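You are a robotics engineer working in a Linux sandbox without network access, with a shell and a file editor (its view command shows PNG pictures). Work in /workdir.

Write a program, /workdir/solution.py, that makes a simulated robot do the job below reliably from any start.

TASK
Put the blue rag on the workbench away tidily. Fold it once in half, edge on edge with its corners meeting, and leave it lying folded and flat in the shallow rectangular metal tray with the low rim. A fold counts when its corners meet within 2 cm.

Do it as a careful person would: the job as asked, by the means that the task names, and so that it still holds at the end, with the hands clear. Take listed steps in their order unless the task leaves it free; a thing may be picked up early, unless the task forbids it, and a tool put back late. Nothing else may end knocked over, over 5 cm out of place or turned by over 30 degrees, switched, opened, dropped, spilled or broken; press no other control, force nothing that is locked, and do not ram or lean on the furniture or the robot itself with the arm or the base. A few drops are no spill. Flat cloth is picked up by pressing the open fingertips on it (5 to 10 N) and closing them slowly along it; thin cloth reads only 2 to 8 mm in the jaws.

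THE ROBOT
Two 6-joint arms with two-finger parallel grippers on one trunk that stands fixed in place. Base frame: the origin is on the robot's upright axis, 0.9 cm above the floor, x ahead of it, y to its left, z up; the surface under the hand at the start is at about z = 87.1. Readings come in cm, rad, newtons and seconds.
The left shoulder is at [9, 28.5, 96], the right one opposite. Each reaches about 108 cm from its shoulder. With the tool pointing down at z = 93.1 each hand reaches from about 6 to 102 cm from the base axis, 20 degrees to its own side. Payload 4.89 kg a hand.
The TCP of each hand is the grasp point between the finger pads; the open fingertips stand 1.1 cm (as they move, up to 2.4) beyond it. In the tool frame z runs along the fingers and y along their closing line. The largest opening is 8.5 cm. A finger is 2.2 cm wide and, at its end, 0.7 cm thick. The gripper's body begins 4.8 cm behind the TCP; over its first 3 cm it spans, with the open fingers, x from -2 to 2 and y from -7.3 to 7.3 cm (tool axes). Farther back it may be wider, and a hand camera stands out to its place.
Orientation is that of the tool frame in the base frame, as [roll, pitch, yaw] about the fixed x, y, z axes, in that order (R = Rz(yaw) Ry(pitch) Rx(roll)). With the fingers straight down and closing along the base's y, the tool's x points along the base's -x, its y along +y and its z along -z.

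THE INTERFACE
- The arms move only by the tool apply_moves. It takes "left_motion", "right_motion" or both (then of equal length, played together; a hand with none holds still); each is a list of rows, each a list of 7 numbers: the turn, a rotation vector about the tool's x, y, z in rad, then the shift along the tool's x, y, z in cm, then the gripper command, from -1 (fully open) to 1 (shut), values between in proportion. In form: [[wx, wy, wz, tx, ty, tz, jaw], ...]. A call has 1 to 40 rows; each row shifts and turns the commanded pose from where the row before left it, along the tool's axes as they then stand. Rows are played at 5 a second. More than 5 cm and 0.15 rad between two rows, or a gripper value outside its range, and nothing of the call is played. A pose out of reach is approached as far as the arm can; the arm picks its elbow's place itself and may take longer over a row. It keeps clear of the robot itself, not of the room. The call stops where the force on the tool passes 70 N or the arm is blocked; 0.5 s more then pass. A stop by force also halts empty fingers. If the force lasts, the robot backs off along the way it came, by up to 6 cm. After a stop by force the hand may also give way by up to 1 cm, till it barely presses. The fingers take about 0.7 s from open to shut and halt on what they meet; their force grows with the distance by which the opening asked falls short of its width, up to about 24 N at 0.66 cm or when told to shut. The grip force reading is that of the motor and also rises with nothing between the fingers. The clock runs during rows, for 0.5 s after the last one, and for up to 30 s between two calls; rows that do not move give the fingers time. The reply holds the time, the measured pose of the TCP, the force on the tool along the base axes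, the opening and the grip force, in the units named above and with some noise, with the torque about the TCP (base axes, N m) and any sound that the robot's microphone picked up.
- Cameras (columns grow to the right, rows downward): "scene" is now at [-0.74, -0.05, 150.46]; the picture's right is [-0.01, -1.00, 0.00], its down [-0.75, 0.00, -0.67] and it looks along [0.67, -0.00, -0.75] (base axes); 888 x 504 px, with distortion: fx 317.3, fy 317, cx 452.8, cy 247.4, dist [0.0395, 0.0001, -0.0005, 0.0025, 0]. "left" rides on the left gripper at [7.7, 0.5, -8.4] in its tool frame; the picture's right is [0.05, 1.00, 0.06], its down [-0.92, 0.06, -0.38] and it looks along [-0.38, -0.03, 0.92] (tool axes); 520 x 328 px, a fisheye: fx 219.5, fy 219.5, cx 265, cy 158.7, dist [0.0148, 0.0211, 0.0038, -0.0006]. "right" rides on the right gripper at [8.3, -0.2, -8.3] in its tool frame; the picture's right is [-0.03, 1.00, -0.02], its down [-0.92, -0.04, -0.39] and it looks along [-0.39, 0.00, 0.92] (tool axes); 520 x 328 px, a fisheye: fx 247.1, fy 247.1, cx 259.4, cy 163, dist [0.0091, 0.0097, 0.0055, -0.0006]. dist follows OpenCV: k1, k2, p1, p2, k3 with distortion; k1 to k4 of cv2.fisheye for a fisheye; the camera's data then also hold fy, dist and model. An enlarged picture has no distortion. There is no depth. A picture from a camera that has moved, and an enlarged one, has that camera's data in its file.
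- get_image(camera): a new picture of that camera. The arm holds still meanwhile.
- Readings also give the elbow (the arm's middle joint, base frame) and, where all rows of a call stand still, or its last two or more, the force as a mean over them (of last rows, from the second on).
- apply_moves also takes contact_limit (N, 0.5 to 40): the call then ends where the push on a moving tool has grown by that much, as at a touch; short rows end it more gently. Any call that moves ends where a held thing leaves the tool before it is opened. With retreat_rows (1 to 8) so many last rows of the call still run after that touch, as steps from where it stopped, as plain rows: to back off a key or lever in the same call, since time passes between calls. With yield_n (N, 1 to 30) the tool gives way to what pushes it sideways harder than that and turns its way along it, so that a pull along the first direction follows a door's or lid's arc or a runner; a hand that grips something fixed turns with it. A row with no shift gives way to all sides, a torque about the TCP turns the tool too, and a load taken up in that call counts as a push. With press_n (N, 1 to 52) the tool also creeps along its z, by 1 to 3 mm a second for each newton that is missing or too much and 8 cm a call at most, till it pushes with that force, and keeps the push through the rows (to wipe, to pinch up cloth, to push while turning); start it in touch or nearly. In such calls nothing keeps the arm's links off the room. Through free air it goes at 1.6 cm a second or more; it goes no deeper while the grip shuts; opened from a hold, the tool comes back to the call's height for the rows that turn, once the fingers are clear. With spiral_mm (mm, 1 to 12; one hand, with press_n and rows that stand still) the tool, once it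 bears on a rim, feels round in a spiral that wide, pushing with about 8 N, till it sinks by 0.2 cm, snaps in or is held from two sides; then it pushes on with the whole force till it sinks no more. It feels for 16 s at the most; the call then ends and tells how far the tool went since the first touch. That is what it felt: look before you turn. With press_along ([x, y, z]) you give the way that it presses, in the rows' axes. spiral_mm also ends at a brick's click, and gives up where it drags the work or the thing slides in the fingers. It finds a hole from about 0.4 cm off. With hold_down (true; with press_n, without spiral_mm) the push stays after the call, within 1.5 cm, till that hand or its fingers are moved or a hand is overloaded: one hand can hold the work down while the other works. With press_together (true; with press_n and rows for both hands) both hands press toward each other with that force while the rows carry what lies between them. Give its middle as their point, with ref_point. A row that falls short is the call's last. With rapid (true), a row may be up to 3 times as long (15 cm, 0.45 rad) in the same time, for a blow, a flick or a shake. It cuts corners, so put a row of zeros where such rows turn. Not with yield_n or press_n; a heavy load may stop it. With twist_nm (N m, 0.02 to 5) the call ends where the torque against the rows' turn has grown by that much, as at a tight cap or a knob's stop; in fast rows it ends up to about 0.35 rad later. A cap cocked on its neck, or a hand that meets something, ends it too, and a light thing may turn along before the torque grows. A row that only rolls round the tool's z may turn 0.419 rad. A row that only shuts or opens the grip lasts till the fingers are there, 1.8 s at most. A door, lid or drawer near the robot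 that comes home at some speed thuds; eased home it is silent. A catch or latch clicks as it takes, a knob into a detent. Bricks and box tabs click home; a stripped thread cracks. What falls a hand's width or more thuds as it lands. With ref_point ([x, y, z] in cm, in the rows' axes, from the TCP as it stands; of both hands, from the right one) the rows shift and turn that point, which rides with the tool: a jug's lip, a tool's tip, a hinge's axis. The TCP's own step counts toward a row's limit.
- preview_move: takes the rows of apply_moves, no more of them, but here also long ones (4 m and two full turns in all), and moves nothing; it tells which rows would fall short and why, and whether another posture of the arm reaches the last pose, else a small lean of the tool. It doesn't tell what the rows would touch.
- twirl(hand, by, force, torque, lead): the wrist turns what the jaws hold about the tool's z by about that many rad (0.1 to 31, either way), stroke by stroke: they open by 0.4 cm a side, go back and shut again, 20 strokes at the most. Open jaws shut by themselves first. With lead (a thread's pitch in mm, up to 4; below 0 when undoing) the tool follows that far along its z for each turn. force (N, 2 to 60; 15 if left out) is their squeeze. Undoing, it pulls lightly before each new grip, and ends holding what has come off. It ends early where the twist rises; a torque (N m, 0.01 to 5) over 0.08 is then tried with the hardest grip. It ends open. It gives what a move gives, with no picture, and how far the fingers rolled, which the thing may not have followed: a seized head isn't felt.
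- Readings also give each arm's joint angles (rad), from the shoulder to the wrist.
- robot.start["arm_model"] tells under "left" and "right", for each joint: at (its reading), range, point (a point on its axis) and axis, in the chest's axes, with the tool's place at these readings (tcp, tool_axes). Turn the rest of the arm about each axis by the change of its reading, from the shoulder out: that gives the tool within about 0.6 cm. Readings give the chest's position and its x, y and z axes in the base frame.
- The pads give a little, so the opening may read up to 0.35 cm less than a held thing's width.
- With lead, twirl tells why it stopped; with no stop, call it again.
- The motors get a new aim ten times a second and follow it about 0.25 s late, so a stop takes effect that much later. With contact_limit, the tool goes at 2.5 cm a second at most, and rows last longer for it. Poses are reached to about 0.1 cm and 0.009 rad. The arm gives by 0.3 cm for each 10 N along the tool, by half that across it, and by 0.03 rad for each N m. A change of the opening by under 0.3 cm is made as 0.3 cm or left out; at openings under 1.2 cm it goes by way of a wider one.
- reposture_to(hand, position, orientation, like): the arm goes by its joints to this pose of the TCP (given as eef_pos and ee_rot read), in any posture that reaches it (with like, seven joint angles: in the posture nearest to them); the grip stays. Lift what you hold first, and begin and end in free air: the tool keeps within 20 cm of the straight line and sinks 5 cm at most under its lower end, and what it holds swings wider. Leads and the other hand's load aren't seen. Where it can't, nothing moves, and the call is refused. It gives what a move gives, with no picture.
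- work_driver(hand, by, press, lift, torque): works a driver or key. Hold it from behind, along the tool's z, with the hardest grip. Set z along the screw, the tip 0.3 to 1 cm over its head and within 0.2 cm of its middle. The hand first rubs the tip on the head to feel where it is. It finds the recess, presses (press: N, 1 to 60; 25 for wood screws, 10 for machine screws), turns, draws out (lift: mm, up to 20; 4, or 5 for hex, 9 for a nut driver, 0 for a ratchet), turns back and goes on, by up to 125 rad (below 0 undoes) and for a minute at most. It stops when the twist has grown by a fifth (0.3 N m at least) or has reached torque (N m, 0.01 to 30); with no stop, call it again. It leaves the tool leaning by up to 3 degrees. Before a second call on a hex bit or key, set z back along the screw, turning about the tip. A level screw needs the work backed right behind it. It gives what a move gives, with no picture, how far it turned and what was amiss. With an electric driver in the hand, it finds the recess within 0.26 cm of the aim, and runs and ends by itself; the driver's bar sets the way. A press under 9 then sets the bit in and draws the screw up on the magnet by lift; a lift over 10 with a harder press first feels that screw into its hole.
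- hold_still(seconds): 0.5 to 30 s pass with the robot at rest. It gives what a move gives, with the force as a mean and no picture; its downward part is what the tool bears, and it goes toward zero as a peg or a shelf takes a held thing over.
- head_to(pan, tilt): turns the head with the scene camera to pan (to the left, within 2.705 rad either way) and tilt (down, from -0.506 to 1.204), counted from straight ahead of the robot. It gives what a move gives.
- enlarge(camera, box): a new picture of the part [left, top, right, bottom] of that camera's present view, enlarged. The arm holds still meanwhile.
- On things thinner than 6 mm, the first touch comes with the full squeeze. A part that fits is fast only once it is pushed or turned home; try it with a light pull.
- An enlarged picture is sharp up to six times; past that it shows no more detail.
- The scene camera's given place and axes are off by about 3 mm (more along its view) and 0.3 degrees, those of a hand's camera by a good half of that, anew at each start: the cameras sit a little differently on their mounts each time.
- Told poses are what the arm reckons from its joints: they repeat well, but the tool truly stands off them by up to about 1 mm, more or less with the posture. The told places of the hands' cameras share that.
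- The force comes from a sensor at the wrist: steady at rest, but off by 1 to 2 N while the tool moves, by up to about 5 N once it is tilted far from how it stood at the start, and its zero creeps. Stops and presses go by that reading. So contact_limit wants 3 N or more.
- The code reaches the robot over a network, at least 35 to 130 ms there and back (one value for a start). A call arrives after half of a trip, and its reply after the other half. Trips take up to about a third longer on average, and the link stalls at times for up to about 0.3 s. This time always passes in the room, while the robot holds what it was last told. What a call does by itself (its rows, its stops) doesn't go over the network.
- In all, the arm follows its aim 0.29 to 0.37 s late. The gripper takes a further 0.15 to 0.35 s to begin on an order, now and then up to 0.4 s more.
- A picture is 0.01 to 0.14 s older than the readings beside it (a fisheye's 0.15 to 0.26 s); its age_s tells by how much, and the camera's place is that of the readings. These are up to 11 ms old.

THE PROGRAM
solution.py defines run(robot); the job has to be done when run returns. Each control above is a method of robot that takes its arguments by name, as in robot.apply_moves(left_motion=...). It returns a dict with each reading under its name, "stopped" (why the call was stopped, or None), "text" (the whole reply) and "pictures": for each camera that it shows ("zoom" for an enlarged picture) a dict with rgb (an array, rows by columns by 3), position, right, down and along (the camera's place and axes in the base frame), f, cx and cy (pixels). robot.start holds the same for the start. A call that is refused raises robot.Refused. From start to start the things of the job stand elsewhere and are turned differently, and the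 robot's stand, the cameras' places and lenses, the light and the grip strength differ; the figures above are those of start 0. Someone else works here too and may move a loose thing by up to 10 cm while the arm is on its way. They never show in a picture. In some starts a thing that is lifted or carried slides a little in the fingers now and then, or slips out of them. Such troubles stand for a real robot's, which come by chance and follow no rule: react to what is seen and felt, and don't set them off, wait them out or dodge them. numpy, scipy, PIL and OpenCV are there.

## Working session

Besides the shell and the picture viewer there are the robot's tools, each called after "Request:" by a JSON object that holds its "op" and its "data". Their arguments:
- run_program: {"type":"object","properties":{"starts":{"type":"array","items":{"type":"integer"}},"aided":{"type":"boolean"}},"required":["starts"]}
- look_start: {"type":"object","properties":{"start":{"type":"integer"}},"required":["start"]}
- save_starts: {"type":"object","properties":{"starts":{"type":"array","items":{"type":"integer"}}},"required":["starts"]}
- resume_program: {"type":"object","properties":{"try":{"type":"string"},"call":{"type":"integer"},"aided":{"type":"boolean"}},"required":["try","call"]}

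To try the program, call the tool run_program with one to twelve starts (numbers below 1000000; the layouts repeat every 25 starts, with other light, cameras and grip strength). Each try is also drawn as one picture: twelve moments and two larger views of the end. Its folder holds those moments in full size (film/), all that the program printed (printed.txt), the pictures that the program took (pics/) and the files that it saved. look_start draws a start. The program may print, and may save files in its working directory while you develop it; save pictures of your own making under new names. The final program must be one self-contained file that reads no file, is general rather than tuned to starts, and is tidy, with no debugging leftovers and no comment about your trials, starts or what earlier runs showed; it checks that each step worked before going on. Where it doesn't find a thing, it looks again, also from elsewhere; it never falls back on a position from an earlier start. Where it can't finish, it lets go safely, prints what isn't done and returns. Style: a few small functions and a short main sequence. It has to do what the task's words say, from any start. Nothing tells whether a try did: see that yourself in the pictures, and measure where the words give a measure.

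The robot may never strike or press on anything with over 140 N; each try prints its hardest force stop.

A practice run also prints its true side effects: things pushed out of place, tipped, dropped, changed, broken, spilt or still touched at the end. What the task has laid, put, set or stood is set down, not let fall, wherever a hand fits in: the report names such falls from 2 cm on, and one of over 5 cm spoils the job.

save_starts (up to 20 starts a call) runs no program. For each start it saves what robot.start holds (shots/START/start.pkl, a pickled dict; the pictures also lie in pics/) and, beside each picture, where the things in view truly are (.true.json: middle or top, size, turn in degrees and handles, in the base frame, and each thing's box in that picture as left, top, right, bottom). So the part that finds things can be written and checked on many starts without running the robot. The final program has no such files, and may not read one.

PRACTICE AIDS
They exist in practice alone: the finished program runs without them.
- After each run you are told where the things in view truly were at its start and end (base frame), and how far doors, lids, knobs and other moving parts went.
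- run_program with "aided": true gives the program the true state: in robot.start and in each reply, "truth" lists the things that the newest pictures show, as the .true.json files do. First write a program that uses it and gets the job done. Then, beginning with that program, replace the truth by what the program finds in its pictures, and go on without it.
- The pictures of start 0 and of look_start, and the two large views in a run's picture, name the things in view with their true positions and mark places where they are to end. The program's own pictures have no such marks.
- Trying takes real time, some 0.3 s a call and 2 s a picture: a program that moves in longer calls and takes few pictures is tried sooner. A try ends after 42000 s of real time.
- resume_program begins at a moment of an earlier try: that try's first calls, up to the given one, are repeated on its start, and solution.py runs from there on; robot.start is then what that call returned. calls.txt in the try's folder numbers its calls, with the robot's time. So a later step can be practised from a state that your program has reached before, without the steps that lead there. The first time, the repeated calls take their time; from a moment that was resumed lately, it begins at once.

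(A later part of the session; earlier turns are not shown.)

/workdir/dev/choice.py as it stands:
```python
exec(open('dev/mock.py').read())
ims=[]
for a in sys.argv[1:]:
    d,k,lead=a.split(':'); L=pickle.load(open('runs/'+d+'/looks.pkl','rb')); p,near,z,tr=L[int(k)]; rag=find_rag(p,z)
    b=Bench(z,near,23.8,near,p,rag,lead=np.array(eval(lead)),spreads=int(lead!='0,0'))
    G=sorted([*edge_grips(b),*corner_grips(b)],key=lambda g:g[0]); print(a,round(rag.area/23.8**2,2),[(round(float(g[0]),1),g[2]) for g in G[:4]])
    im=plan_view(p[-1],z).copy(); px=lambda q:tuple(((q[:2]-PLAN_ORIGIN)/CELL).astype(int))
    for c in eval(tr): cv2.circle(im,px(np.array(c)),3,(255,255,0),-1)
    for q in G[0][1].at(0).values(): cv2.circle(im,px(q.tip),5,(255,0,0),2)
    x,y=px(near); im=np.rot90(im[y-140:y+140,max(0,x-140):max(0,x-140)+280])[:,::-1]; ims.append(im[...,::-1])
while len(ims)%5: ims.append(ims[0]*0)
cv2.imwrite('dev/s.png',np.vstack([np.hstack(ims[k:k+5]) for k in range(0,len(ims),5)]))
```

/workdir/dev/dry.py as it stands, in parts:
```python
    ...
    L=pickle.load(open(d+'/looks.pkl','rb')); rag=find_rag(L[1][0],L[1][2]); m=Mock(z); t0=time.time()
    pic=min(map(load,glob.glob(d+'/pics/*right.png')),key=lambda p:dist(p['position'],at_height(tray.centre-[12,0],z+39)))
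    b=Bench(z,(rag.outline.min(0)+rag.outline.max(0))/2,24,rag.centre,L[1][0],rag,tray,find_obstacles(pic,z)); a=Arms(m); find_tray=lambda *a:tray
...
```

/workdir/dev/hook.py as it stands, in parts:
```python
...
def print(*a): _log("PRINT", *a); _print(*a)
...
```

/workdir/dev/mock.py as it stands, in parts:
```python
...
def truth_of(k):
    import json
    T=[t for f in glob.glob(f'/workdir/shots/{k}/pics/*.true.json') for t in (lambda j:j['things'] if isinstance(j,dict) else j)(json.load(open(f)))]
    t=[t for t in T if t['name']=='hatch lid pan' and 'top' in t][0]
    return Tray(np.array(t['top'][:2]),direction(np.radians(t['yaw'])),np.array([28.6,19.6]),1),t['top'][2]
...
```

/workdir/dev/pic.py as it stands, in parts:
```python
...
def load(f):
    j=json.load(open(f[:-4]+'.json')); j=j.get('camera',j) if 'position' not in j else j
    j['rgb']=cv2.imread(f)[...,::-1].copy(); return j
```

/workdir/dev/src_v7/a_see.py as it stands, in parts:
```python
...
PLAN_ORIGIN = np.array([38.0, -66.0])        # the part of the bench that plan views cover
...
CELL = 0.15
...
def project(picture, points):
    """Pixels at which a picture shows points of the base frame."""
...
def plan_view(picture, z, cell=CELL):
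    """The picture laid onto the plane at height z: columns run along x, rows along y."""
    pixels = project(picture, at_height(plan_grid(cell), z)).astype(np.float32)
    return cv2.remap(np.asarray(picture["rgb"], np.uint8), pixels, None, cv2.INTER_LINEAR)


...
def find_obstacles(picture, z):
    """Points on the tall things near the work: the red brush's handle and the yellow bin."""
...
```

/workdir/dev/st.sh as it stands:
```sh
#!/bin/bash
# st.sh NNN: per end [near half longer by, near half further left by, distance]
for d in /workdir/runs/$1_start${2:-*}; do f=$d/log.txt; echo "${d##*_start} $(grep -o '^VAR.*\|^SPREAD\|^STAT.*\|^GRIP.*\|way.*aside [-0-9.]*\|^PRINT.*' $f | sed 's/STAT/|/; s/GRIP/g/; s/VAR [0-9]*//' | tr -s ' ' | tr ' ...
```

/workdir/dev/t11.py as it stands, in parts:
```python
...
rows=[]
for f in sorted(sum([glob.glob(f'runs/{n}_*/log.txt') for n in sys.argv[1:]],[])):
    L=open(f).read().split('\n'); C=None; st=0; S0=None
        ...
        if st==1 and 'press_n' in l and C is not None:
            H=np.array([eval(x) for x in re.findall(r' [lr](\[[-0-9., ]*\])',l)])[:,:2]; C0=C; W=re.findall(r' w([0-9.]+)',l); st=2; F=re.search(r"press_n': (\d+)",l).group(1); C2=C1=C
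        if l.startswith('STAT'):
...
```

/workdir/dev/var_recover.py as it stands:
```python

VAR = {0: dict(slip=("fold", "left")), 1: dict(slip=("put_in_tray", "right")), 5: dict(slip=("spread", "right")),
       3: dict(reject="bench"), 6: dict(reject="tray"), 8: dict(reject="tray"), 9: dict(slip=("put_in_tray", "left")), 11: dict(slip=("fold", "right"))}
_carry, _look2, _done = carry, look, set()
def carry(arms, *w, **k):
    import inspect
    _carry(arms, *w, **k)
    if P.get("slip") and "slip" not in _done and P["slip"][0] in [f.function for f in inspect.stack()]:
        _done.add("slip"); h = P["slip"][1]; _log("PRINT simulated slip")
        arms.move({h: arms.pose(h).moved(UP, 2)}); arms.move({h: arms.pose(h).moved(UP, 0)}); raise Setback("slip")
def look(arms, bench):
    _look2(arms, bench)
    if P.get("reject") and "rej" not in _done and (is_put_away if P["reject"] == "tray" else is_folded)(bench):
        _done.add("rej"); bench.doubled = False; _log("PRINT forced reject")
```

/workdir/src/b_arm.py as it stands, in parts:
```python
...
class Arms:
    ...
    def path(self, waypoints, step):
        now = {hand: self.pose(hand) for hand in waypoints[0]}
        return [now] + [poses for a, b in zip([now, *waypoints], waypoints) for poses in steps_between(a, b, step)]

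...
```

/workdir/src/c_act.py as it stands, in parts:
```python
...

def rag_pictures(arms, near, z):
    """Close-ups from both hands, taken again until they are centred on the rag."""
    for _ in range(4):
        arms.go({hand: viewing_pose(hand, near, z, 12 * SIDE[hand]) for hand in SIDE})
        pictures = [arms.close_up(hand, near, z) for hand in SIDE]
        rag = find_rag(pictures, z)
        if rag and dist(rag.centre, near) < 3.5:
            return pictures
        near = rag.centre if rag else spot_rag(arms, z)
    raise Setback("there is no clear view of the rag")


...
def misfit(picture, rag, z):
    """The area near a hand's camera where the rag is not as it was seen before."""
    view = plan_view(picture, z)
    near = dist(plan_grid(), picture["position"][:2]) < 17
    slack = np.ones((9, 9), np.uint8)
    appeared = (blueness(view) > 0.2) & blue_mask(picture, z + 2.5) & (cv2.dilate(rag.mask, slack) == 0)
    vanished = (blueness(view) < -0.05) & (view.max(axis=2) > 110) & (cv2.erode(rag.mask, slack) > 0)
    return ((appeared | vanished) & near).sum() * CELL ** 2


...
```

Request:
{"op": "run_program", "data": {"starts": [225,226,228,230,231,233,234,236], "aided": true}}

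```text
start 225: the program ran to its end; ended at 772 s after 390 calls; force stops 0; side effects: none; picture: runs/024_start225/film.png
truly, at the start (base frame, cm): blue rag middle [72.2, 10.3, 87.1], its own corners [[61.4, -3.4, 87.1], [85.2, -0.8, 87.2], [82.7, 23.3, 87.1], [58.9, 20.6, 87.2]], 100% lying open; hatch lid pan top [75.8, -22.5, 87.2], turned -3.0 degrees; rough welded bracket middle [59.8, 48.4, 87.7], turned 4.0 degrees; hatch lid pan middle [75.8, -22.5, 87.9], turned -3.0 degrees; sander switch middle [77.8, 54.8, 91.3], turned to -0.0 degrees (shut 0.0, open 36.0); sanding disc middle [88.3, 56.2, 99.6], turned to 0.0 degrees (shut 0.0, open 360.0); rough welded bracket middle [66.5, 67.4, 87.7], turned 44.0 degrees; parts scale tare button middle [89.2, 21.2, 89.0], slid to -0.0 (shut 0.0, open 0.2)
truly, at the end (base frame, cm): blue rag middle [71.7, 11.1, 87.6], its own corners [[58.7, 20.1, 87.6], [67.6, 12.5, 88.6], [82.6, 0.8, 87.5], [81.9, 20.3, 87.5]], 62% lying open; hatch lid pan top [76.2, -22.0, 87.2], turned -3.0 degrees; parts scale tare button middle [89.2, 21.2, 89.0], slid to -0.0 (shut 0.0, open 0.2); hatch lid pan middle [76.2, -22.0, 87.9], turned -3.0 degrees; parts scale middle [97.9, 26.6, 88.0], turned -91.0 degrees; parts bin middle [100.4, 1.1, 93.3], turned -90.0 degrees; rough welded bracket middle [59.8, 48.4, 87.7], turned 4.0 degrees; sanding disc middle [88.3, 56.2, 99.6], turned to 0.0 degrees (shut 0.0, open 360.0); hand brush middle [99.7, -14.0, 90.9], turned 8.0 degrees; sander switch middle [77.8, 54.8, 91.3], turned to -0.0 degrees (shut 0.0, open 36.0)
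truly, parts that move: sander switch turns from 0 (shut) to 36 (open) degrees: -0 at the start, -0 to -0 on the way, -0 at the end; sanding disc turns from 0 (shut) to 360 (open) degrees: 0 at the start, 0 to 0 on the way, 0 at the end; parts scale tare button slides from 0 (shut) to 2 (open) mm: -0 at the start, -0 to -0 on the way, -0 at the end; right workbench drawer slides from 0 (shut) to 385 (open) mm: 0 at the start, 0 to 0 on the way, 0 at the end
Setback: slip
Not done: the rag is not lying folded in the tray.

start 226: the program ran to its end; ended at 712 s after 400 calls; force stops 0; side effects: brush tipped; brush was pushed out of place; picture: runs/024_start226/film.png
truly, at the start (base frame, cm): blue rag middle [73.1, -4.5, 88.0], its own corners [[60.1, -16.3, 88.0], [83.9, -17.7, 88.0], [85.6, 6.4, 88.0], [61.7, 7.9, 88.1]], 100% lying open; hatch lid pan top [70.7, -35.1, 88.1], turned -10.0 degrees; hatch lid pan middle [70.7, -35.1, 88.7], turned -10.0 degrees; rough welded bracket middle [66.9, 36.2, 88.6], turned -19.0 degrees; rough welded bracket middle [77.5, 45.0, 88.6], turned 5.0 degrees; sander switch middle [86.2, 38.3, 92.2], turned to -0.0 degrees (shut 0.0, open 36.0); hand brush middle [96.2, -31.0, 91.8], turned -2.0 degrees
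truly, at the end (base frame, cm): blue rag middle [69.9, -35.2, 88.8], its own corners [[58.3, -28.9, 88.7], [81.7, -31.6, 88.6], [81.9, -31.0, 88.9], [59.5, -27.4, 88.8]], 52% lying open; hatch lid pan top [70.7, -35.1, 88.1], turned -10.0 degrees; hatch lid pan middle [70.7, -35.1, 88.7], turned -10.0 degrees; hand brush middle [96.4, -32.7, 90.2], turned -24.0 degrees
truly, parts that move: sander switch turns from 0 (shut) to 36 (open) degrees: -0 at the start, -0 to -0 on the way, -0 at the end; parts scale tare button slides from 0 (shut) to 2 (open) mm: -0 at the start, -0 to -0 on the way, -0 at the end; sanding disc turns from 0 (shut) to 360 (open) degrees: 0 at the start, 0 to 0 on the way, 0 at the end; right workbench drawer slides from 0 (shut) to 385 (open) mm: 0 at the start, 0 to 0 on the way, 0 at the end
Setback: slip
Setback: stopped in row 4 (right hand): the held thing left the tool; the commanded pose is now the measured one
The rag lies folded in the tray.

start 228: the program ran to its end; ended at 641 s after 417 calls; force stops 0; side effects: none; picture: runs/024_start228/film.png
truly, at the start (base frame, cm): blue rag middle [74.3, 13.7, 89.0], its own corners [[63.7, -0.2, 89.0], [87.4, 2.9, 89.1], [84.5, 26.9, 89.0], [60.8, 23.7, 89.1]], 100% lying open; hatch lid pan top [78.0, -17.4, 89.1], turned 3.0 degrees; rough welded bracket middle [67.9, 53.4, 89.6], turned -12.0 degrees; rough welded bracket middle [66.8, 67.5, 89.6], turned 13.0 degrees; sander switch middle [79.0, 58.3, 93.2], turned to -0.0 degrees (shut 0.0, open 36.0); hatch lid pan middle [78.0, -17.4, 89.8], turned 3.0 degrees; sanding disc middle [89.4, 59.9, 101.5], turned to 0.0 degrees (shut 0.0, open 360.0)
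truly, at the end (base frame, cm): blue rag middle [72.0, 14.6, 89.2], its own corners [[83.9, 3.0, 89.0], [60.7, 3.3, 89.1], [61.9, 18.5, 89.4], [83.6, 25.0, 90.2]], 86% lying open; hatch lid pan top [78.0, -17.4, 89.1], turned 3.0 degrees; hatch lid pan middle [78.0, -17.4, 89.8], turned 3.0 degrees; parts scale tare button middle [96.8, 20.3, 90.9], slid to -0.0 (shut 0.0, open 0.2); rough welded bracket middle [67.9, 53.4, 89.6], turned -12.0 degrees; sanding disc middle [89.4, 59.9, 101.5], turned to 0.0 degrees (shut 0.0, open 360.0); sander switch middle [79.0, 58.3, 93.2], turned to -0.0 degrees (shut 0.0, open 36.0); parts scale middle [104.2, 27.3, 89.9], turned -79.0 degrees
truly, parts that move: sander switch turns from 0 (shut) to 36 (open) degrees: -0 at the start, -0 to -0 on the way, -0 at the end; sanding disc turns from 0 (shut) to 360 (open) degrees: 0 at the start, 0 to 0 on the way, 0 at the end; parts scale tare button slides from 0 (shut) to 2 (open) mm: -0 at the start, -0 to -0 on the way, -0 at the end; right workbench drawer slides from 0 (shut) to 385 (open) mm: 0 at the start, 0 to 0 on the way, 0 at the end
Setback: stopped in row 4 (left hand): the held thing left the tool; the commanded pose is now the measured one
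Not done: the rag is not lying folded in the tray.

start 230: the program ran to its end; ended at 689 s after 398 calls; force stops 0; side effects: none; picture: runs/024_start230/film.png
truly, at the start (base frame, cm): blue rag middle [75.7, 1.4, 88.6], its own corners [[65.4, -12.8, 88.5], [77.9, 4.0, 89.5], [87.2, 12.9, 88.5], [63.4, 11.3, 88.6]], 85% lying open; hatch lid pan top [68.8, -31.9, 88.6], turned 80.0 degrees; hatch lid pan middle [68.8, -31.9, 89.2], turned 80.0 degrees; rough welded bracket middle [70.3, 39.2, 89.1], turned 55.0 degrees; rough welded bracket middle [65.8, 56.3, 89.1], turned 47.0 degrees; sander switch middle [83.6, 44.9, 92.7], turned to -0.0 degrees (shut 0.0, open 36.0)
truly, at the end (base frame, cm): blue rag middle [70.8, 0.3, 88.7], its own corners [[84.5, 9.9, 88.7], [80.2, -12.8, 88.6], [62.2, -8.3, 89.5], [61.8, 13.7, 88.8]], 92% lying open; hatch lid pan top [68.8, -31.9, 88.6], turned 80.0 degrees; hatch lid pan middle [68.8, -31.9, 89.2], turned 80.0 degrees; parts scale tare button middle [98.4, 7.8, 90.3], slid to -0.0 (shut 0.0, open 0.2); rough welded bracket middle [70.3, 39.2, 89.1], turned 55.0 degrees; parts bin middle [104.6, -6.7, 94.7], turned -90.0 degrees; hand brush middle [102.5, -23.8, 92.3], turned 5.0 degrees; parts scale middle [104.9, 15.7, 89.3], turned -71.0 degrees; sanding disc middle [94.1, 45.9, 100.9], turned to 0.0 degrees (shut 0.0, open 360.0); sander switch middle [83.6, 44.9, 92.7], turned to -0.0 degrees (shut 0.0, open 36.0)
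truly, parts that move: sander switch turns from 0 (shut) to 36 (open) degrees: -0 at the start, -0 to -0 on the way, -0 at the end; sanding disc turns from 0 (shut) to 360 (open) degrees: 0 at the start, 0 to 0 on the way, 0 at the end; parts scale tare button slides from 0 (shut) to 2 (open) mm: -0 at the start, -0 to -0 on the way, -0 at the end; right workbench drawer slides from 0 (shut) to 385 (open) mm: 0 at the start, 0 to 0 on the way, 0 at the end
Setback: slip
Not done: the rag is not lying folded in the tray.

start 231: the program ran to its end; ended at 700 s after 406 calls; force stops 0; side effects: rag has a corner folded over; picture: runs/024_start231/film.png
truly, at the start (base frame, cm): blue rag middle [79.9, -0.1, 89.0], its own corners [[67.8, -12.8, 89.0], [91.7, -12.3, 89.1], [91.5, 11.8, 89.0], [67.6, 11.4, 89.1]], 100% lying open; hatch lid pan top [76.0, -33.2, 89.1], turned -74.0 degrees; rough welded bracket middle [75.8, 39.1, 89.6], turned 35.0 degrees; rough welded bracket middle [74.8, 56.7, 89.6], turned -11.0 degrees; sander switch middle [89.6, 43.6, 93.2], turned to -0.0 degrees (shut 0.0, open 36.0); hatch lid pan middle [76.0, -33.2, 89.8], turned -74.0 degrees; sanding disc middle [100.2, 44.1, 101.5], turned to 0.0 degrees (shut 0.0, open 360.0)
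truly, at the end (base frame, cm): blue rag middle [74.7, 0.9, 89.3], its own corners [[89.2, 8.6, 89.2], [80.2, -8.1, 89.0], [59.1, -1.0, 87.5], [75.6, -9.0, 89.0]], 51% lying open; hatch lid pan top [76.0, -33.2, 89.1], turned -74.0 degrees; parts scale tare button middle [96.7, 6.9, 90.9], slid to -0.0 (shut 0.0, open 0.2); hatch lid pan middle [76.0, -33.2, 89.8], turned -74.0 degrees; rough welded bracket middle [75.8, 39.1, 89.6], turned 35.0 degrees; parts bin middle [105.5, -11.4, 95.2], turned -101.0 degrees; parts scale middle [106.5, 10.0, 89.9], turned -105.0 degrees; sander switch middle [89.6, 43.6, 93.2], turned to -0.0 degrees (shut 0.0, open 36.0); sanding disc middle [100.2, 44.1, 101.5], turned to 0.0 degrees (shut 0.0, open 360.0); hand brush middle [104.9, -28.0, 92.8], turned 2.0 degrees
truly, parts that move: sander switch turns from 0 (shut) to 36 (open) degrees: -0 at the start, -0 to -0 on the way, -0 at the end; sanding disc turns from 0 (shut) to 360 (open) degrees: 0 at the start, 0 to 0 on the way, 0 at the end; parts scale tare button slides from 0 (shut) to 2 (open) mm: -0 at the start, -0 to -0 on the way, -0 at the end; right workbench drawer slides from 0 (shut) to 385 (open) mm: 0 at the start, 0 to 0 on the way, 0 at the end
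Setback: the rag slipped out
Not done: the rag is not lying folded in the tray.

start 233: the program ran to its end; ended at 350 s after 185 calls; force stops 0; side effects: brush tipped; brush was pushed out of place; picture: runs/024_start233/film.png
truly, at the start (base frame, cm): blue rag middle [78.8, 13.6, 88.1], its own corners [[68.2, -0.4, 88.1], [91.9, 2.7, 88.1], [89.0, 26.7, 88.1], [65.3, 23.7, 88.2]], 100% lying open; hatch lid pan top [83.1, -13.7, 88.2], turned 10.0 degrees; rough welded bracket middle [70.8, 51.0, 88.7], turned 75.0 degrees; rough welded bracket middle [70.4, 67.2, 88.7], turned 46.0 degrees; sander switch middle [83.6, 58.1, 92.3], turned to -0.0 degrees (shut 0.0, open 36.0)
truly, at the end (base frame, cm): blue rag middle [83.3, -13.4, 88.9], its own corners [[94.3, -6.1, 88.7], [94.8, -6.0, 88.5], [71.0, -9.3, 89.3], [71.2, -10.0, 89.4]], 50% lying open; hatch lid pan top [83.2, -13.6, 88.2], turned 9.0 degrees; hatch lid pan middle [83.2, -13.6, 88.8], turned 9.0 degrees; hand brush middle [108.3, -8.2, 90.3], turned -16.0 degrees
truly, parts that move: sander switch turns from 0 (shut) to 36 (open) degrees: -0 at the start, -0 to -0 on the way, -0 at the end; parts scale tare button slides from 0 (shut) to 2 (open) mm: -0 at the start, -0 to -0 on the way, -0 at the end; sanding disc turns from 0 (shut) to 360 (open) degrees: 0 at the start, 0 to 0 on the way, 0 at the end; right workbench drawer slides from 0 (shut) to 385 (open) mm: 0 at the start, 0 to 0 on the way, 0 at the end
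Setback: a hand met something above the rag
Setback: a hand met something above the rag
The rag lies folded in the tray.

start 234: the program ran to its end; ended at 287 s after 165 calls; force stops 0; side effects: none; picture: runs/024_start234/film.png
truly, at the start (base frame, cm): blue rag middle [78.0, 1.3, 87.8], its own corners [[65.9, -11.3, 87.8], [89.8, -11.0, 87.8], [89.6, 13.2, 87.8], [65.7, 12.8, 87.8]], 100% lying open; hatch lid pan top [73.4, -28.9, 87.9], turned -79.0 degrees; hatch lid pan middle [73.4, -28.9, 88.5], turned -79.0 degrees; rough welded bracket middle [70.4, 36.5, 88.3], turned 64.0 degrees; rough welded bracket middle [79.5, 51.2, 88.3], turned -23.0 degrees
truly, at the end (base frame, cm): blue rag middle [72.6, -29.3, 88.4], its own corners [[69.3, -42.9, 89.0], [69.3, -41.9, 88.7], [65.3, -18.9, 88.9], [64.6, -19.4, 89.3]], 51% lying open; hatch lid pan top [73.4, -28.9, 87.9], turned -79.0 degrees; hatch lid pan middle [73.4, -28.9, 88.5], turned -79.0 degrees; hand brush middle [103.0, -24.7, 91.6], turned 2.0 degrees
truly, parts that move: parts scale tare button slides from 0 (shut) to 2 (open) mm: -0 at the start, -0 to -0 on the way, -0 at the end; sanding disc turns from 0 (shut) to 360 (open) degrees: 0 at the start, 0 to 0 on the way, 0 at the end; sander switch turns from 0 (shut) to 36 (open) degrees: -0 at the start, -0 to -0 on the way, -0 at the end; right workbench drawer slides from 0 (shut) to 385 (open) mm: 0 at the start, 0 to 0 on the way, 0 at the end
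Setback: slip
The rag lies folded in the tray.

start 236: the program ran to its end; ended at 674 s after 398 calls; force stops 0; side effects: rag has a corner folded over; picture: runs/024_start236/film.png
truly, at the start (base frame, cm): blue rag middle [77.1, -0.1, 88.1], its own corners [[64.6, -12.4, 88.1], [88.5, -12.8, 88.1], [89.1, 11.4, 88.1], [65.2, 11.8, 88.1]], 100% lying open; hatch lid pan top [74.4, -27.6, 88.2], turned 6.0 degrees; rough welded bracket middle [71.5, 41.5, 88.6], turned -2.0 degrees; sander switch middle [88.3, 43.2, 92.3], turned to -0.0 degrees (shut 0.0, open 36.0); rough welded bracket middle [78.5, 58.7, 88.6], turned -6.0 degrees; hatch lid pan middle [74.4, -27.6, 88.8], turned 6.0 degrees; sanding disc middle [98.9, 43.3, 100.5], turned to 0.0 degrees (shut 0.0, open 360.0); parts scale tare button middle [98.9, 15.9, 89.9], slid to -0.0 (shut 0.0, open 0.2)
truly, at the end (base frame, cm): blue rag middle [67.6, -0.1, 88.7], its own corners [[62.0, -11.9, 88.7], [67.9, 1.5, 88.9], [61.2, 7.7, 89.2], [75.6, -8.6, 88.1]], 43% lying open; hatch lid pan top [74.4, -27.6, 88.2], turned 6.0 degrees; hatch lid pan middle [74.4, -27.6, 88.8], turned 6.0 degrees; parts scale tare button middle [98.9, 15.9, 89.9], slid to -0.0 (shut 0.0, open 0.2); rough welded bracket middle [71.5, 41.5, 88.6], turned -2.0 degrees
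truly, parts that move: sander switch turns from 0 (shut) to 36 (open) degrees: -0 at the start, -0 to -0 on the way, -0 at the end; sanding disc turns from 0 (shut) to 360 (open) degrees: 0 at the start, 0 to 0 on the way, 0 at the end; parts scale tare button slides from 0 (shut) to 2 (open) mm: -0 at the start, -0 to -0 on the way, -0 at the end; right workbench drawer slides from 0 (shut) to 385 (open) mm: 0 at the start, 0 to 0 on the way, 0 at the end
Setback: slip
Setback: a place is out of reach
Not done: the rag is not lying folded in the tray.
```

```bash
cd /workdir
dev/st.sh 024 | sed 's/SPREAD/S/g; s/PRINT//g' | cut -c1-640
```

```text
225  {'slip': ('fold', 'left')} g 0.16 0.16  simulated slip  Setback: slip S g 0.24 S g 0.16 0.16 g 0.16 0.16 | L [-0.3 0.3 1. ] R [-0.4 0.2 0.6] h1.3 way -1 aside 4.5 g 0.16 0.16 | L [-1. 0.8 1.9] R [-1.6 -0.2 1.6] h2.1 S g 0.16 0.2 g 0.16 0.2 | L [0. 0.9 1. ] R [-0.2 1. 2.1] h1.8 way -1 aside 4.5 g 0.16 0.16 | L [-1.4 0.8 1.9] R [-4.4 3.7 5.9] h1.1 S g 0.32 0.12 S g 0.2 S g 0.24 0.16 S g 0.16 0.2 S g 0.24 S g 0.16 0.16 S g 0.16 S g 0.12 0.16  Not done: the rag is not lying folded in the tray.  box 22.9x20.6 rag1.6 margin -33.1 
226  {'slip': ('put_in_tray', 'right')} g 0.31 0.19 | L [ 0.7 -0.5 0.9] R [ 0.2 -0.6 0.7] h1.7 way -1 aside 4.5 g 0.19 0.19  simulated slip  Setback: slip S g 0.19 0.47 S g 0.28 0.4 S g 0.37 0.37 S g 0.31 0.47  Setback: stopped in row 4 (right hand): the held thing left the tool; the commanded pose is now the measured one S g 0.65 0.47 S g 0.28 0.71 g 0.65 0.53 | L [ 0.6 -0.5 0.8] R [ 0.8 -0.5 1.1] h1.2 way -1 aside 4.5 g 0.19 0.19 | L [-0.8 -0.1 0.8] R [-0. -0.4 1.4] h1.6 S g 0.19 0.4 S g 0.37 S g 0.31 0.28 S g 0.37 0.19 g 0.19 0.19 | L [0.4 0.3 0.9] R [ 0. -0.2 0.2] h1.4 way -1 aside 6.0 g 0.25 0.19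 | L [-1.7 1. 1.9] R [-0.6 0.1 0
228  {'reject': 'bench'} g 0.19 0.19 | L [ 0.4 -0.2 0.5] R [ 0.3 -0.4 0.5] h1.1  forced reject S g 0.26 0.38 S g 0.29 0.45 S g 0.19 0.58 S g 0.48 0.48 S g 0.35 0.67 S g 0.26 0.19 S g 0.19 0.58 S g 0.16 S g 0.29 0.38 S g 0.26 0.26 S g 0.13 0.35  Setback: stopped in row 4 (left hand): the held thing left the tool; the commanded pose is now the measured one S g 0.45 S g 0.19 0.35 S g 0.26 0.26 S g 0.16 0.19  Not done: the rag is not lying folded in the tray.  box 24.1x21.2 rag1.0 margin -32.1 
230  {'slip': ('spread', 'right')} S g 0.17 0.17  simulated slip  Setback: slip S g 0.17 S g 0.2 0.35 S g 0.17 0.17 g 0.17 0.2 | L [-1.9 -0. 1.9] R [ 1.6 -1.1 2.2] h1.5 S g 0.29 0.23 S g 0.17 0.23 S g 0.17 0.17 S g 0.17 0.2 S g 0.23 0.17 S g 0.12 0.32 S g 0.17 0.29 S g 0.17 0.17 S g 0.23 0.17 g 0.17 0.17 | L [-1.3 1.6 2.1] R [0.2 3.2 3.4] h1.9 S g 0.29 0.52  Not done: the rag is not lying folded in the tray.  box 23.9x22.7 rag1.1 margin -29.8 
231  {'reject': 'tray'} g 0.15 0.15 | L [-1.2 0.6 1.3] R [0.5 0.5 0.7] h1.1 way 1 aside 0.0 g 0.15 0.19 | L [-0.8 0.4 0.9] R [0.3 0.2 0.4] h1.0  forced reject S g 0.28 0.25 S g 0.19 0.19 S g 0.28 0.28 S g 0.19 S g 0.37 0.19 S g 0.19 0.15 S g 0.25 0.37 S g 0.15 0.19 S g 0.43 S g 0.15 0.19 S g 0.19 S g 0.28 0.4 S g 0.37 S g 0.15 0.12  Setback: the rag slipped out  Not done: the rag is not lying folded in the tray.  box 30.4x15.4 rag2.2 margin -24.5 
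233  {'reject': 'tray'} g 0.21 0.17 | L [ 0.2 -0.3 0.4] R [ 0.4 -0.3 0.5] h1.7 way -1 aside 4.5 g 0.17 0.17 | L [-1.4 0.3 1.4] R [0.2 0.3 0.4] h1.5  forced reject S  Setback: a hand met something above the rag S  Setback: a hand met something above the rag S g 0.17 S g 0.13 0.17 g 0.4 0.23 | L [ 2.6 -0.1 2.6] R [ 1. -0.5 1.3] h2.3 way -1 aside 4.5 g 0.21 0.21 | L [0.7 0.1 0.7] R [ 0. -0.5 0.5] h1.9  The rag lies folded in the tray.  box 24.7x12.1 rag1.0 margin 1.3 
234  {'slip': ('put_in_tray', 'left')} g 0.2 0.2 | L [ 0.8 -0.5 1. ] R [ 0.3 -0.5 0.6] h1.7 way 1 aside 0.0 g 0.2 0.2  simulated slip  Setback: slip S g 0.36 S g 0.16 0.2 g 0.2 0.36 | L [ 0.8 -0.3 1. ] R [ 0.6 -0.8 1. ] h1.2 way 1 aside 0.0 g 0.2 0.2 | L [ 0.8 -0.4 0.9] R [ 0.2 -1. 1. ] h0.8  The rag lies folded in the tray.  box 24.8x12.2 rag1.0 margin 1.4 
236  {'slip': ('fold', 'right')} g 0.15 0.19  simulated slip  Setback: slip S g 0.19 S g 0.27 0.3 S g 0.34 0.27 S g 0.3 0.19 g 0.15 0.19 | L [ 1.1 -1. 1.5] R [-0.7 1.3 1.5] h1.9 way -1 aside 0.0 g 0.23 0.19 | L [ 0.1 -0.8 0.9] R [-1.9 1.5 2.5] h2.0 S g 0.68 0.19  Setback: a place is out of reach S g 0.34 0.76 S g 0.3 0.27 S g 0.53 0.3 S g 0.15 0.3 S g 0.3 S g 0.15 0.15 S g 0.53 S g 0.27 0.3  Not done: the rag is not lying folded in the tray.  box 19.9x16.1 rag1.4 margin -27.5 
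```

```bash
cd /workdir && cat > dev/seq.py <<'E'
# seq.py 024_start228:2-9 ... plan views with true corners (yellow) and the grip that followed (red)
exec(open('dev/mock.py').read())
import re,os
ims=[];N=int(os.environ.get('N',8));W=int(os.environ.get('W',220))
for a in sys.argv[1:]:
    d,r=a.split(':'); L=pickle.load(open('runs/'+d+'/looks.pkl','rb')); lo,hi=map(int,r.split('-')); G={}; k=0
    for l in open('runs/'+d+'/log.txt'):
        if l.startswith('rag_pictures'): k=int(l.split()[1])
        if 'press_n' in l and k not in G: G[k]=[eval(x) for x in re.findall(r' [lr](\[[-0-9., ]*\])',l)]
    for k in range(lo,hi+1):
        if k>=len(L): ims.append(ims[0]*0); continue
        p,near,z,tr=L[k]; im=plan_view(p[-1],z).copy(); px=lambda q:tuple(((np.array(q)[:2]-PLAN_ORIGIN)/CELL).astype(int))
        for c in eval(tr or '[]'): cv2.circle(im,px(c),3,(255,255,0),-1)
        for q in G.get(k,[]): cv2.circle(im,px(q),5,(255,0,0),2)
        im=np.rot90(cv2.getRectSubPix(im,(240,240),tuple(map(float,px(near)))))[:,::-1]; im=cv2.resize(np.ascontiguousarray(im[...,::-1]),(W,W),interpolation=cv2.INTER_AREA)
        cv2.putText(im,d[-3:]+':'+str(k),(3,12),0,.45,(0,0,255),1); ims.append(im)
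while len(ims)%N: ims.append(ims[0]*0)
cv2.imwrite('dev/s.png',np.vstack([np.hstack(ims[k:k+N]) for k in range(0,len(ims),N)]))
E
python3 dev/seq.py 024_start228:2-9 024_start225:2-9 024_start230:2-9 024_start231:3-10 024_start236:2-9 024_start226:3-10
```

```text
(no output)
```

View /workdir/dev/s.png

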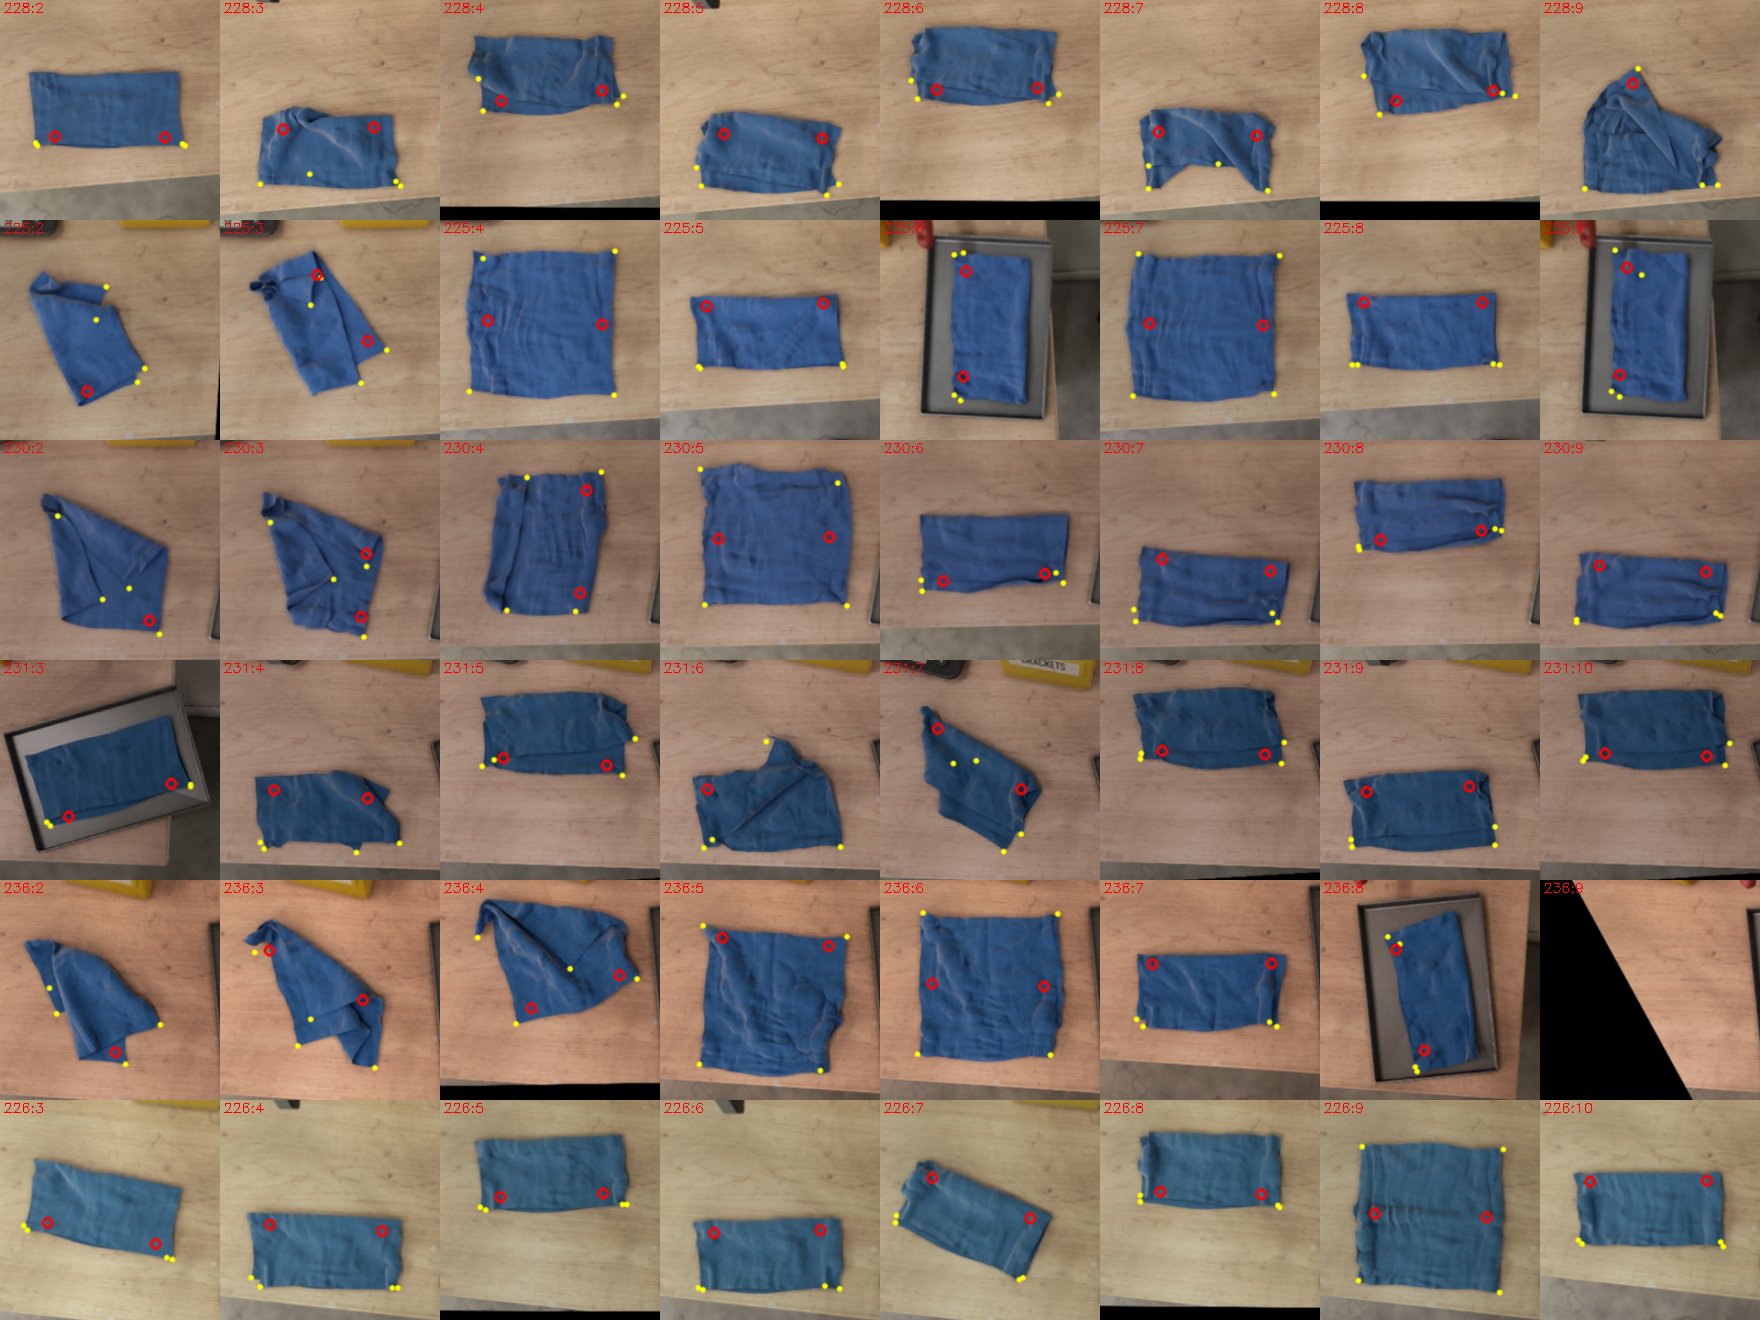

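```bash
cd /workdir
for s in 225 226 230 233 236; do grep -B1 "^STAT" runs/024_start$s/log.txt | grep -v "^--" | sed 's/look c\[[^]]*\]//; s/ang\[.*open [A-Za-z]*//; s/ z [0-9.]*//' | paste - - | sed "s/^/$s/" | tr -s ' '; done; python3 dev/t10.py 024 | grep "231\|228\|233\|234" | cut -c1-80; echo; grep -B5 "met something" runs/024_start233/log.txt | cut -c1-230; python3 - <<'E'
import re
for s in (226,):
  L=open(f'/workdir/runs/024_start{s}/log.txt').read().split('\n')
  for i,l in enumerate(L):
    if l.startswith('PINCH') and float(l.split(']')[0].split()[-1])<-20: print('\n'.join(x[:210] for x in L[i:i+9] if 'TRUE' not in x))
E
```

```text
225 A260 sides[11.3 23.2 10.8 23.3] box 24.3x11.9 rag0.8 skew1.5 folded True margin -35.3 size 23.7	STAT L [-0.3 0.3 1. ] R [-0.4 0.2 0.6] h1.3
225 A289 sides[23.4 12.2 22.6 11.6] box 24.4x12.8 rag0.8 skew1.9 folded False margin 1.9 size 23.7	STAT L [-1. 0.8 1.9] R [-1.6 -0.2 1.6] h2.1
225 A268 sides[11.3 23.4 11.1 23.2] box 24.0x12.2 rag1.0 skew1.0 folded True margin -35.6 size 23.7	STAT L [0. 0.9 1. ] R [-0.2 1. 2.1] h1.8
225 A286 sides[23.9 11.6 23. 12.2] box 25.0x12.4 rag0.8 skew1.7 folded False margin 1.1 size 23.7	STAT L [-1.4 0.8 1.9] R [-4.4 3.7 5.9] h1.1
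226 A263 sides[11.2 23.9 11.3 23.4] box 24.7x11.6 rag0.5 skew1.6 folded True margin -33.2 size 23.9	STAT L [ 0.7 -0.5 0.9] R [ 0.2 -0.6 0.7] h1.7
226 A253 sides[11.1 23.1 10.9 21.9] box 23.8x11.2 rag1.1 skew2.0 folded True margin -32.5 size 23.2	STAT L [ 0.6 -0.5 0.8] R [ 0.8 -0.5 1.1] h1.2
226 A275 sides[23.2 11.6 22.8 11.9] box 23.9x12.9 rag0.9 skew0.1 folded False margin 2.0 size 23.2	STAT L [-0.8 -0.1 0.8] R [-0. -0.4 1.4] h1.6
226 A248 sides[10.5 23.4 10.8 22.8] box 23.8x11.4 rag0.7 skew1.2 folded True margin -31.7 size 23.1	STAT L [0.4 0.3 0.9] R [ 0. -0.2 0.2] h1.4
226 A283 sides[23.4 11.9 22.2 11.6] box 24.8x13.0 rag1.2 skew0.4 folded True margin 1.6 size 23.1	STAT L [-1.7 1. 1.9] R [-0.6 0.1 0.7] h1.5
230 A265 sides[10.6 23.3 12. 22.5] box 23.9x12.5 rag1.0 skew1.4 folded False margin -29.3 size 22.9	STAT L [-1.9 -0. 1.9] R [ 1.6 -1.1 2.2] h1.5
230 A259 sides[11.4 22.7 11.3 19.6] box 24.4x12.3 rag2.7 skew1.8 folded False margin -29.6 size 22.9	STAT L [-1.3 1.6 2.1] R [0.2 3.2 3.4] h1.9
233 A268 sides[11.6 22.9 11.4 23.2] box 24.1x12.0 rag0.5 skew1.1 folded True margin -30.9 size 24.0	STAT L [ 0.2 -0.3 0.4] R [ 0.4 -0.3 0.5] h1.7
233 A285 sides[23.5 11.6 24. 11.9] box 24.8x12.8 rag0.8 skew1.1 folded True margin 1.3 size 24.0	STAT L [-1.4 0.3 1.4] R [0.2 0.3 0.4] h1.5
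233 A273 sides[11. 22.6 11.9 22.9] box 23.6x12.6 rag0.7 skew0.9 folded True margin -30.6 size 23.7	STAT L [ 2.6 -0.1 2.6] R [ 1. -0.5 1.3] h2.3
233 A269 sides[24. 10.4 23.6 10.7] box 24.7x12.1 rag1.0 skew0.3 folded True margin 1.3 size 23.7	STAT L [0.7 0.1 0.7] R [ 0. -0.5 0.5] h1.9
236 A266 sides[11.2 23.6 11.4 21.1] box 24.0x12.3 rag1.3 skew0.0 folded True margin -29.8 size 23.3	STAT L [ 1.1 -1. 1.5] R [-0.7 1.3 1.5] h1.9
236 A262 sides[23.3 11.1 22.1 9.8] box 24.9x11.8 rag1.2 skew1.2 folded False margin 1.0 size 23.3	STAT L [ 0.1 -0.8 0.9] R [-1.9 1.5 2.5] h2.0
L 231 off -0.27 after pinch -1.0 gathered 2.1 w 0.15 -> [-1.2  0.6  1.3]
L 228 off -0.17 after pinch 0.1 gathered 2.2 w 0.19 -> [ 0.4 -0.2  0.5]
L 233 off -0.11 after pinch -0.1 gathered 2.5 w 0.21 -> [ 0.2 -0.3  0.4]
L 233 off 0.09 after pinch 0.1 gathered 1.9 w 0.4 -> [ 2.6 -0.1  2.6]
L 234 off 0.09 after pinch 0.4 gathered 2.0 w 0.2 -> [ 0.8 -0.5  1. ]
L 234 off 0.14 after pinch 0.5 gathered 1.8 w 0.2 -> [ 0.8 -0.3  1. ]
R 233 off -0.21 after pinch -0.2 gathered 1.9 w 0.17 -> [ 0.4 -0.3  0.5]
R 231 off -0.12 after pinch -0.1 gathered 1.9 w 0.15 -> [0.5 0.5 0.7]
R 228 off -0.08 after pinch 0.0 gathered 2.0 w 0.19 -> [ 0.3 -0.4  0.5]
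R 233 off 0.04 after pinch 0.2 gathered 2.1 w 0.23 -> [ 1.  -0.5  1.3]
R 234 off 0.07 after pinch 0.1 gathered 2.0 w 0.2 -> [ 0.3 -0.5  0.6]
R 234 off 0.31 after pinch 0.3 gathered 1.3 w 0.36 -> [ 0.6 -0.8  1. ]

PINCH [93.1 -7. ] yaw 0.94 span 0.0 tilt 0.0
  71 t=120.0 n=13  l[52.18, 34.19, 118.37] F[-0.1 -0.1  0.2] w8.53 g0.0 r[92.35, -7.53, 108.76] F[-0.6  0.4  0.3] w2.16 g0.1
  72 t=121.8 n=5  r[92.84, -7.39, 93.26] F[-0.9  0.4  1. ] w2.16 g0.1
  73 t=123.2 n=12 {'contact_limit': 4} r[92.76, -7.39, 92.97] F[-0.5  0.5  1.3] w2.16 g0.3
  73 TRUE [[93.9, -5.2, 88.5], [94.2, -5.3, 88.6], [70.4, -9.1, 88.5], [70.3, -10.5, 88.5]] h1.5 0.53 MEET [0.3 1.4]
PRINT Setback: a hand met something above the rag
--
PINCH [93. -7.] yaw 0.92 span 0.0 tilt 0.0
  85 t=138.3 n=13  l[52.12, 34.07, 118.59] F[ 0.2  0.1 -0.4] w8.53 g0.1 r[92.42, -7.56, 108.61] F[-0.5  0.6  0.7] w2.25 g0.0
  86 t=140.1 n=5  r[92.83, -7.56, 93.91] F[-0.9 -0.2 10.7] w2.25 g0.7
  87 t=141.5 n=13 {'contact_limit': 4} r[92.75, -7.49, 93.57] F[-2.7  0.4  7.8] w2.35 g3.1
  87 TRUE [[94.1, -5.1, 88.5], [94.3, -5.3, 88.6], [70.5, -9.0, 88.5], [70.5, -10.4, 88.5]] h1.5 0.53 MEET [0.3 1.4]
PRINT Setback: a hand met something above the rag
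PINCH [ 71.4 -30. ] yaw 1.41 span 17.0 tilt 0.35
  258 t=442.2 n=13  l[61.88, -27.87, 108.68] F[0.5 0.1 0.7] w2.2 g0.0 r[80.62, -32.9, 108.69] F[-0.6 -0.7  0.3] w2.2 g0.0
  259 t=444.0 n=5  l[62.05, -28.06, 93.09] F[0.5 0.1 0.7] w2.2 g0.0 r[80.66, -32.92, 93.21] F[-0.4 -0.4  0.2] w2.2 g0.1
  260 t=446.2 n=12 {'contact_limit': 4} l[61.96, -28.09, 90.99] F[-0.9  0.1  1.9] w2.2 g0.0 r[80.74, -32.9, 91.14] F[-0.3 -0.4  1.6] w2.2 g0.6
misfit 0.0
misfit 0.0
  263 t=449.6 n=11 {'press_n': 8} l[63.0, -28.38, 90.94] F[-0.2 -0.5  8.2] w0.19 g27.0 r[79.79, -32.45, 91.13] F[ 1.3 -1.5 10.3] w0.4 g3.8
```

```bash
cd /workdir && cat > dev/t12.py <<'E'
exec(open('dev/mock.py').read())
sys.path.insert(0,'dev'); from pic import load
ims=[]
for d,k,sel in (('runs/024_start226',1,[0,2,9,10,11,15]),('runs/024_start233',8,[0,2,3,4])):
    tray,z=truth_of(k)
    Ps=[p for p in map(load,sorted(glob.glob(d+'/pics/*right.png'))) if abs(p['position'][1]-tray.centre[1])<2.5 and p['position'][2]>z+33]
    print(len(Ps))
    for i in sel:
        if i>=len(Ps): continue
        p=Ps[i]; im=p['rgb'].copy()
        for q in project(p,find_obstacles(p,z)).astype(int): cv2.circle(im,tuple(q),0,(0,255,0),-1)
        im=np.ascontiguousarray(im[::-1,::-1,::-1][:260,110:410]); cv2.putText(im,d[-3:]+':'+str(i),(3,250),0,.5,(0,0,255),1); ims.append(im)
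while len(ims)%5: ims.append(ims[0]*0)
cv2.imwrite('dev/s.png',np.vstack([np.hstack(ims[k:k+5]) for k in range(0,len(ims),5)]))
E
python3 dev/t12.py; grep -n "PUT_IN\|plan_landing" runs/024_start226/log.txt; awk '/^PUT_IN/{n++} n==2' runs/024_start226/log.txt | grep " t=" | sed -n 5,22p | cut -c1-170
```

```text
34
18
39:PUT_IN_TRAY
40:plan_landing yaw 1.40 way -1 aside 4.5 cost 1.09
283:PUT_IN_TRAY
284:plan_landing yaw 1.40 way -1 aside 4.5 cost 1.09
473:PUT_IN_TRAY
474:plan_landing yaw 1.40 way -1 aside 6.0 cost 1.24
  239 t=408.7 n=29  l[58.92, -18.47, 104.88] F[-0.2  0.9  0.6] w0.19 g27.4 r[77.85, -21.92, 104.72] F[-0.3  0.6 -0.5] w0.19 g27.9
  242 t=414.8 n=22  l[59.64, -37.67, 91.67] F[1.  0.9 2.1] w0.19 g28.0 r[78.86, -41.93, 91.66] F[-0.7  0.1  0.1] w0.19 g27.6
  243 t=416.5 n=1  l[59.57, -37.94, 92.18] F[1.1 0.9 0.2] w2.2 g0.0 r[78.82, -42.22, 92.24] F[-0.6  0.3 -0.7] w2.2 g0.0
  244 t=417.9 n=3  l[59.34, -38.87, 95.64] F[0.9 0.6 0.5] w2.2 g0.2 r[78.66, -43.19, 95.68] F[-0.1  0.2 -0.5] w2.2 g0.1
  245 t=419.5 n=1  l[59.6, -37.58, 95.58] F[0.7 1.1 0.7] w0.0 g22.4 r[78.78, -41.95, 95.67] F[-0.6 -0.5 -0.2] w0.0 g22.6
  246 t=423.3 n=13 {'contact_limit': 3} l[59.62, -37.66, 91.19] F[0.8 0.4 2.3] w0.0 g21.8 r[78.96, -41.97, 91.06] F[-0.2  0.3  0.4] w0.0 g23.0
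  247 t=425.5 n=7  l[59.39, -37.41, 108.21] F[1.3 1.7 1.3] w0.0 g22.4 r[78.89, -41.88, 108.49] F[ 0.  -0.1 -0.1] w0.0 g22.8
  248 t=429.4 n=15  l[73.01, 4.86, 115.47] F[-0.9  0.2  0. ] w8.49 g0.1 r[73.02, -14.4, 115.38] F[0.6 0.2 0.1] w8.49 g0.0
  249 t=433.0 n=14  l[51.93, 33.91, 118.52] F[-0.1  0.2  0.2] w8.49 g0.0 r[71.22, -35.19, 119.38] F[0.3 0.4 0.2] w8.49 g0.0
  253 t=437.9 n=17  l[60.55, -23.21, 117.99] F[0.8 0.2 1.8] w8.53 g0.0 r[71.3, -47.24, 119.8] F[-0.2  0.4 -0.1] w8.49 g0.0
  258 t=442.2 n=13  l[61.88, -27.87, 108.68] F[0.5 0.1 0.7] w2.2 g0.0 r[80.62, -32.9, 108.69] F[-0.6 -0.7  0.3] w2.2 g0.0
  259 t=444.0 n=5  l[62.05, -28.06, 93.09] F[0.5 0.1 0.7] w2.2 g0.0 r[80.66, -32.92, 93.21] F[-0.4 -0.4  0.2] w2.2 g0.1
  260 t=446.2 n=12 {'contact_limit': 4} l[61.96, -28.09, 90.99] F[-0.9  0.1  1.9] w2.2 g0.0 r[80.74, -32.9, 91.14] F[-0.3 -0.4  1.6] w2.2 g0.6
  263 t=449.6 n=11 {'press_n': 8} l[63.0, -28.38, 90.94] F[-0.2 -0.5  8.2] w0.19 g27.0 r[79.79, -32.45, 91.13] F[ 1.3 -1.5 10.3] w0.4 g3.8
  264 t=458.5 n=40  l[47.94, -0.84, 115.2] F[ 0.5 -0.1  1.4] w0.19 g27.5 r[50.98, -17.38, 115.06] F[-0.1 -0.5  1.4] w0.25 g28.1
  265 t=460.1 n=4  l[46.47, 3.65, 115.3] F[0.1 0.3 0.7] w0.19 g28.2 r[46.15, -13.24, 115.05] F[ 0.3 -0.7  1. ] w0.25 g27.5
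  266 t=468.9 n=40  l[79.0, 3.66, 93.11] F[-0.4  0.1  0.8] w0.19 g27.9 r[79.15, -13.46, 93.28] F[-0.5 -0.2  1.2] w0.25 g27.9
  267 t=470.1 n=2  l[80.28, 3.64, 91.68] F[0.5 0.1 1.7] w0.19 g27.7 r[80.51, -13.52, 91.79] F[ 0.1 -0.3  1.8] w0.25 g27.7
```

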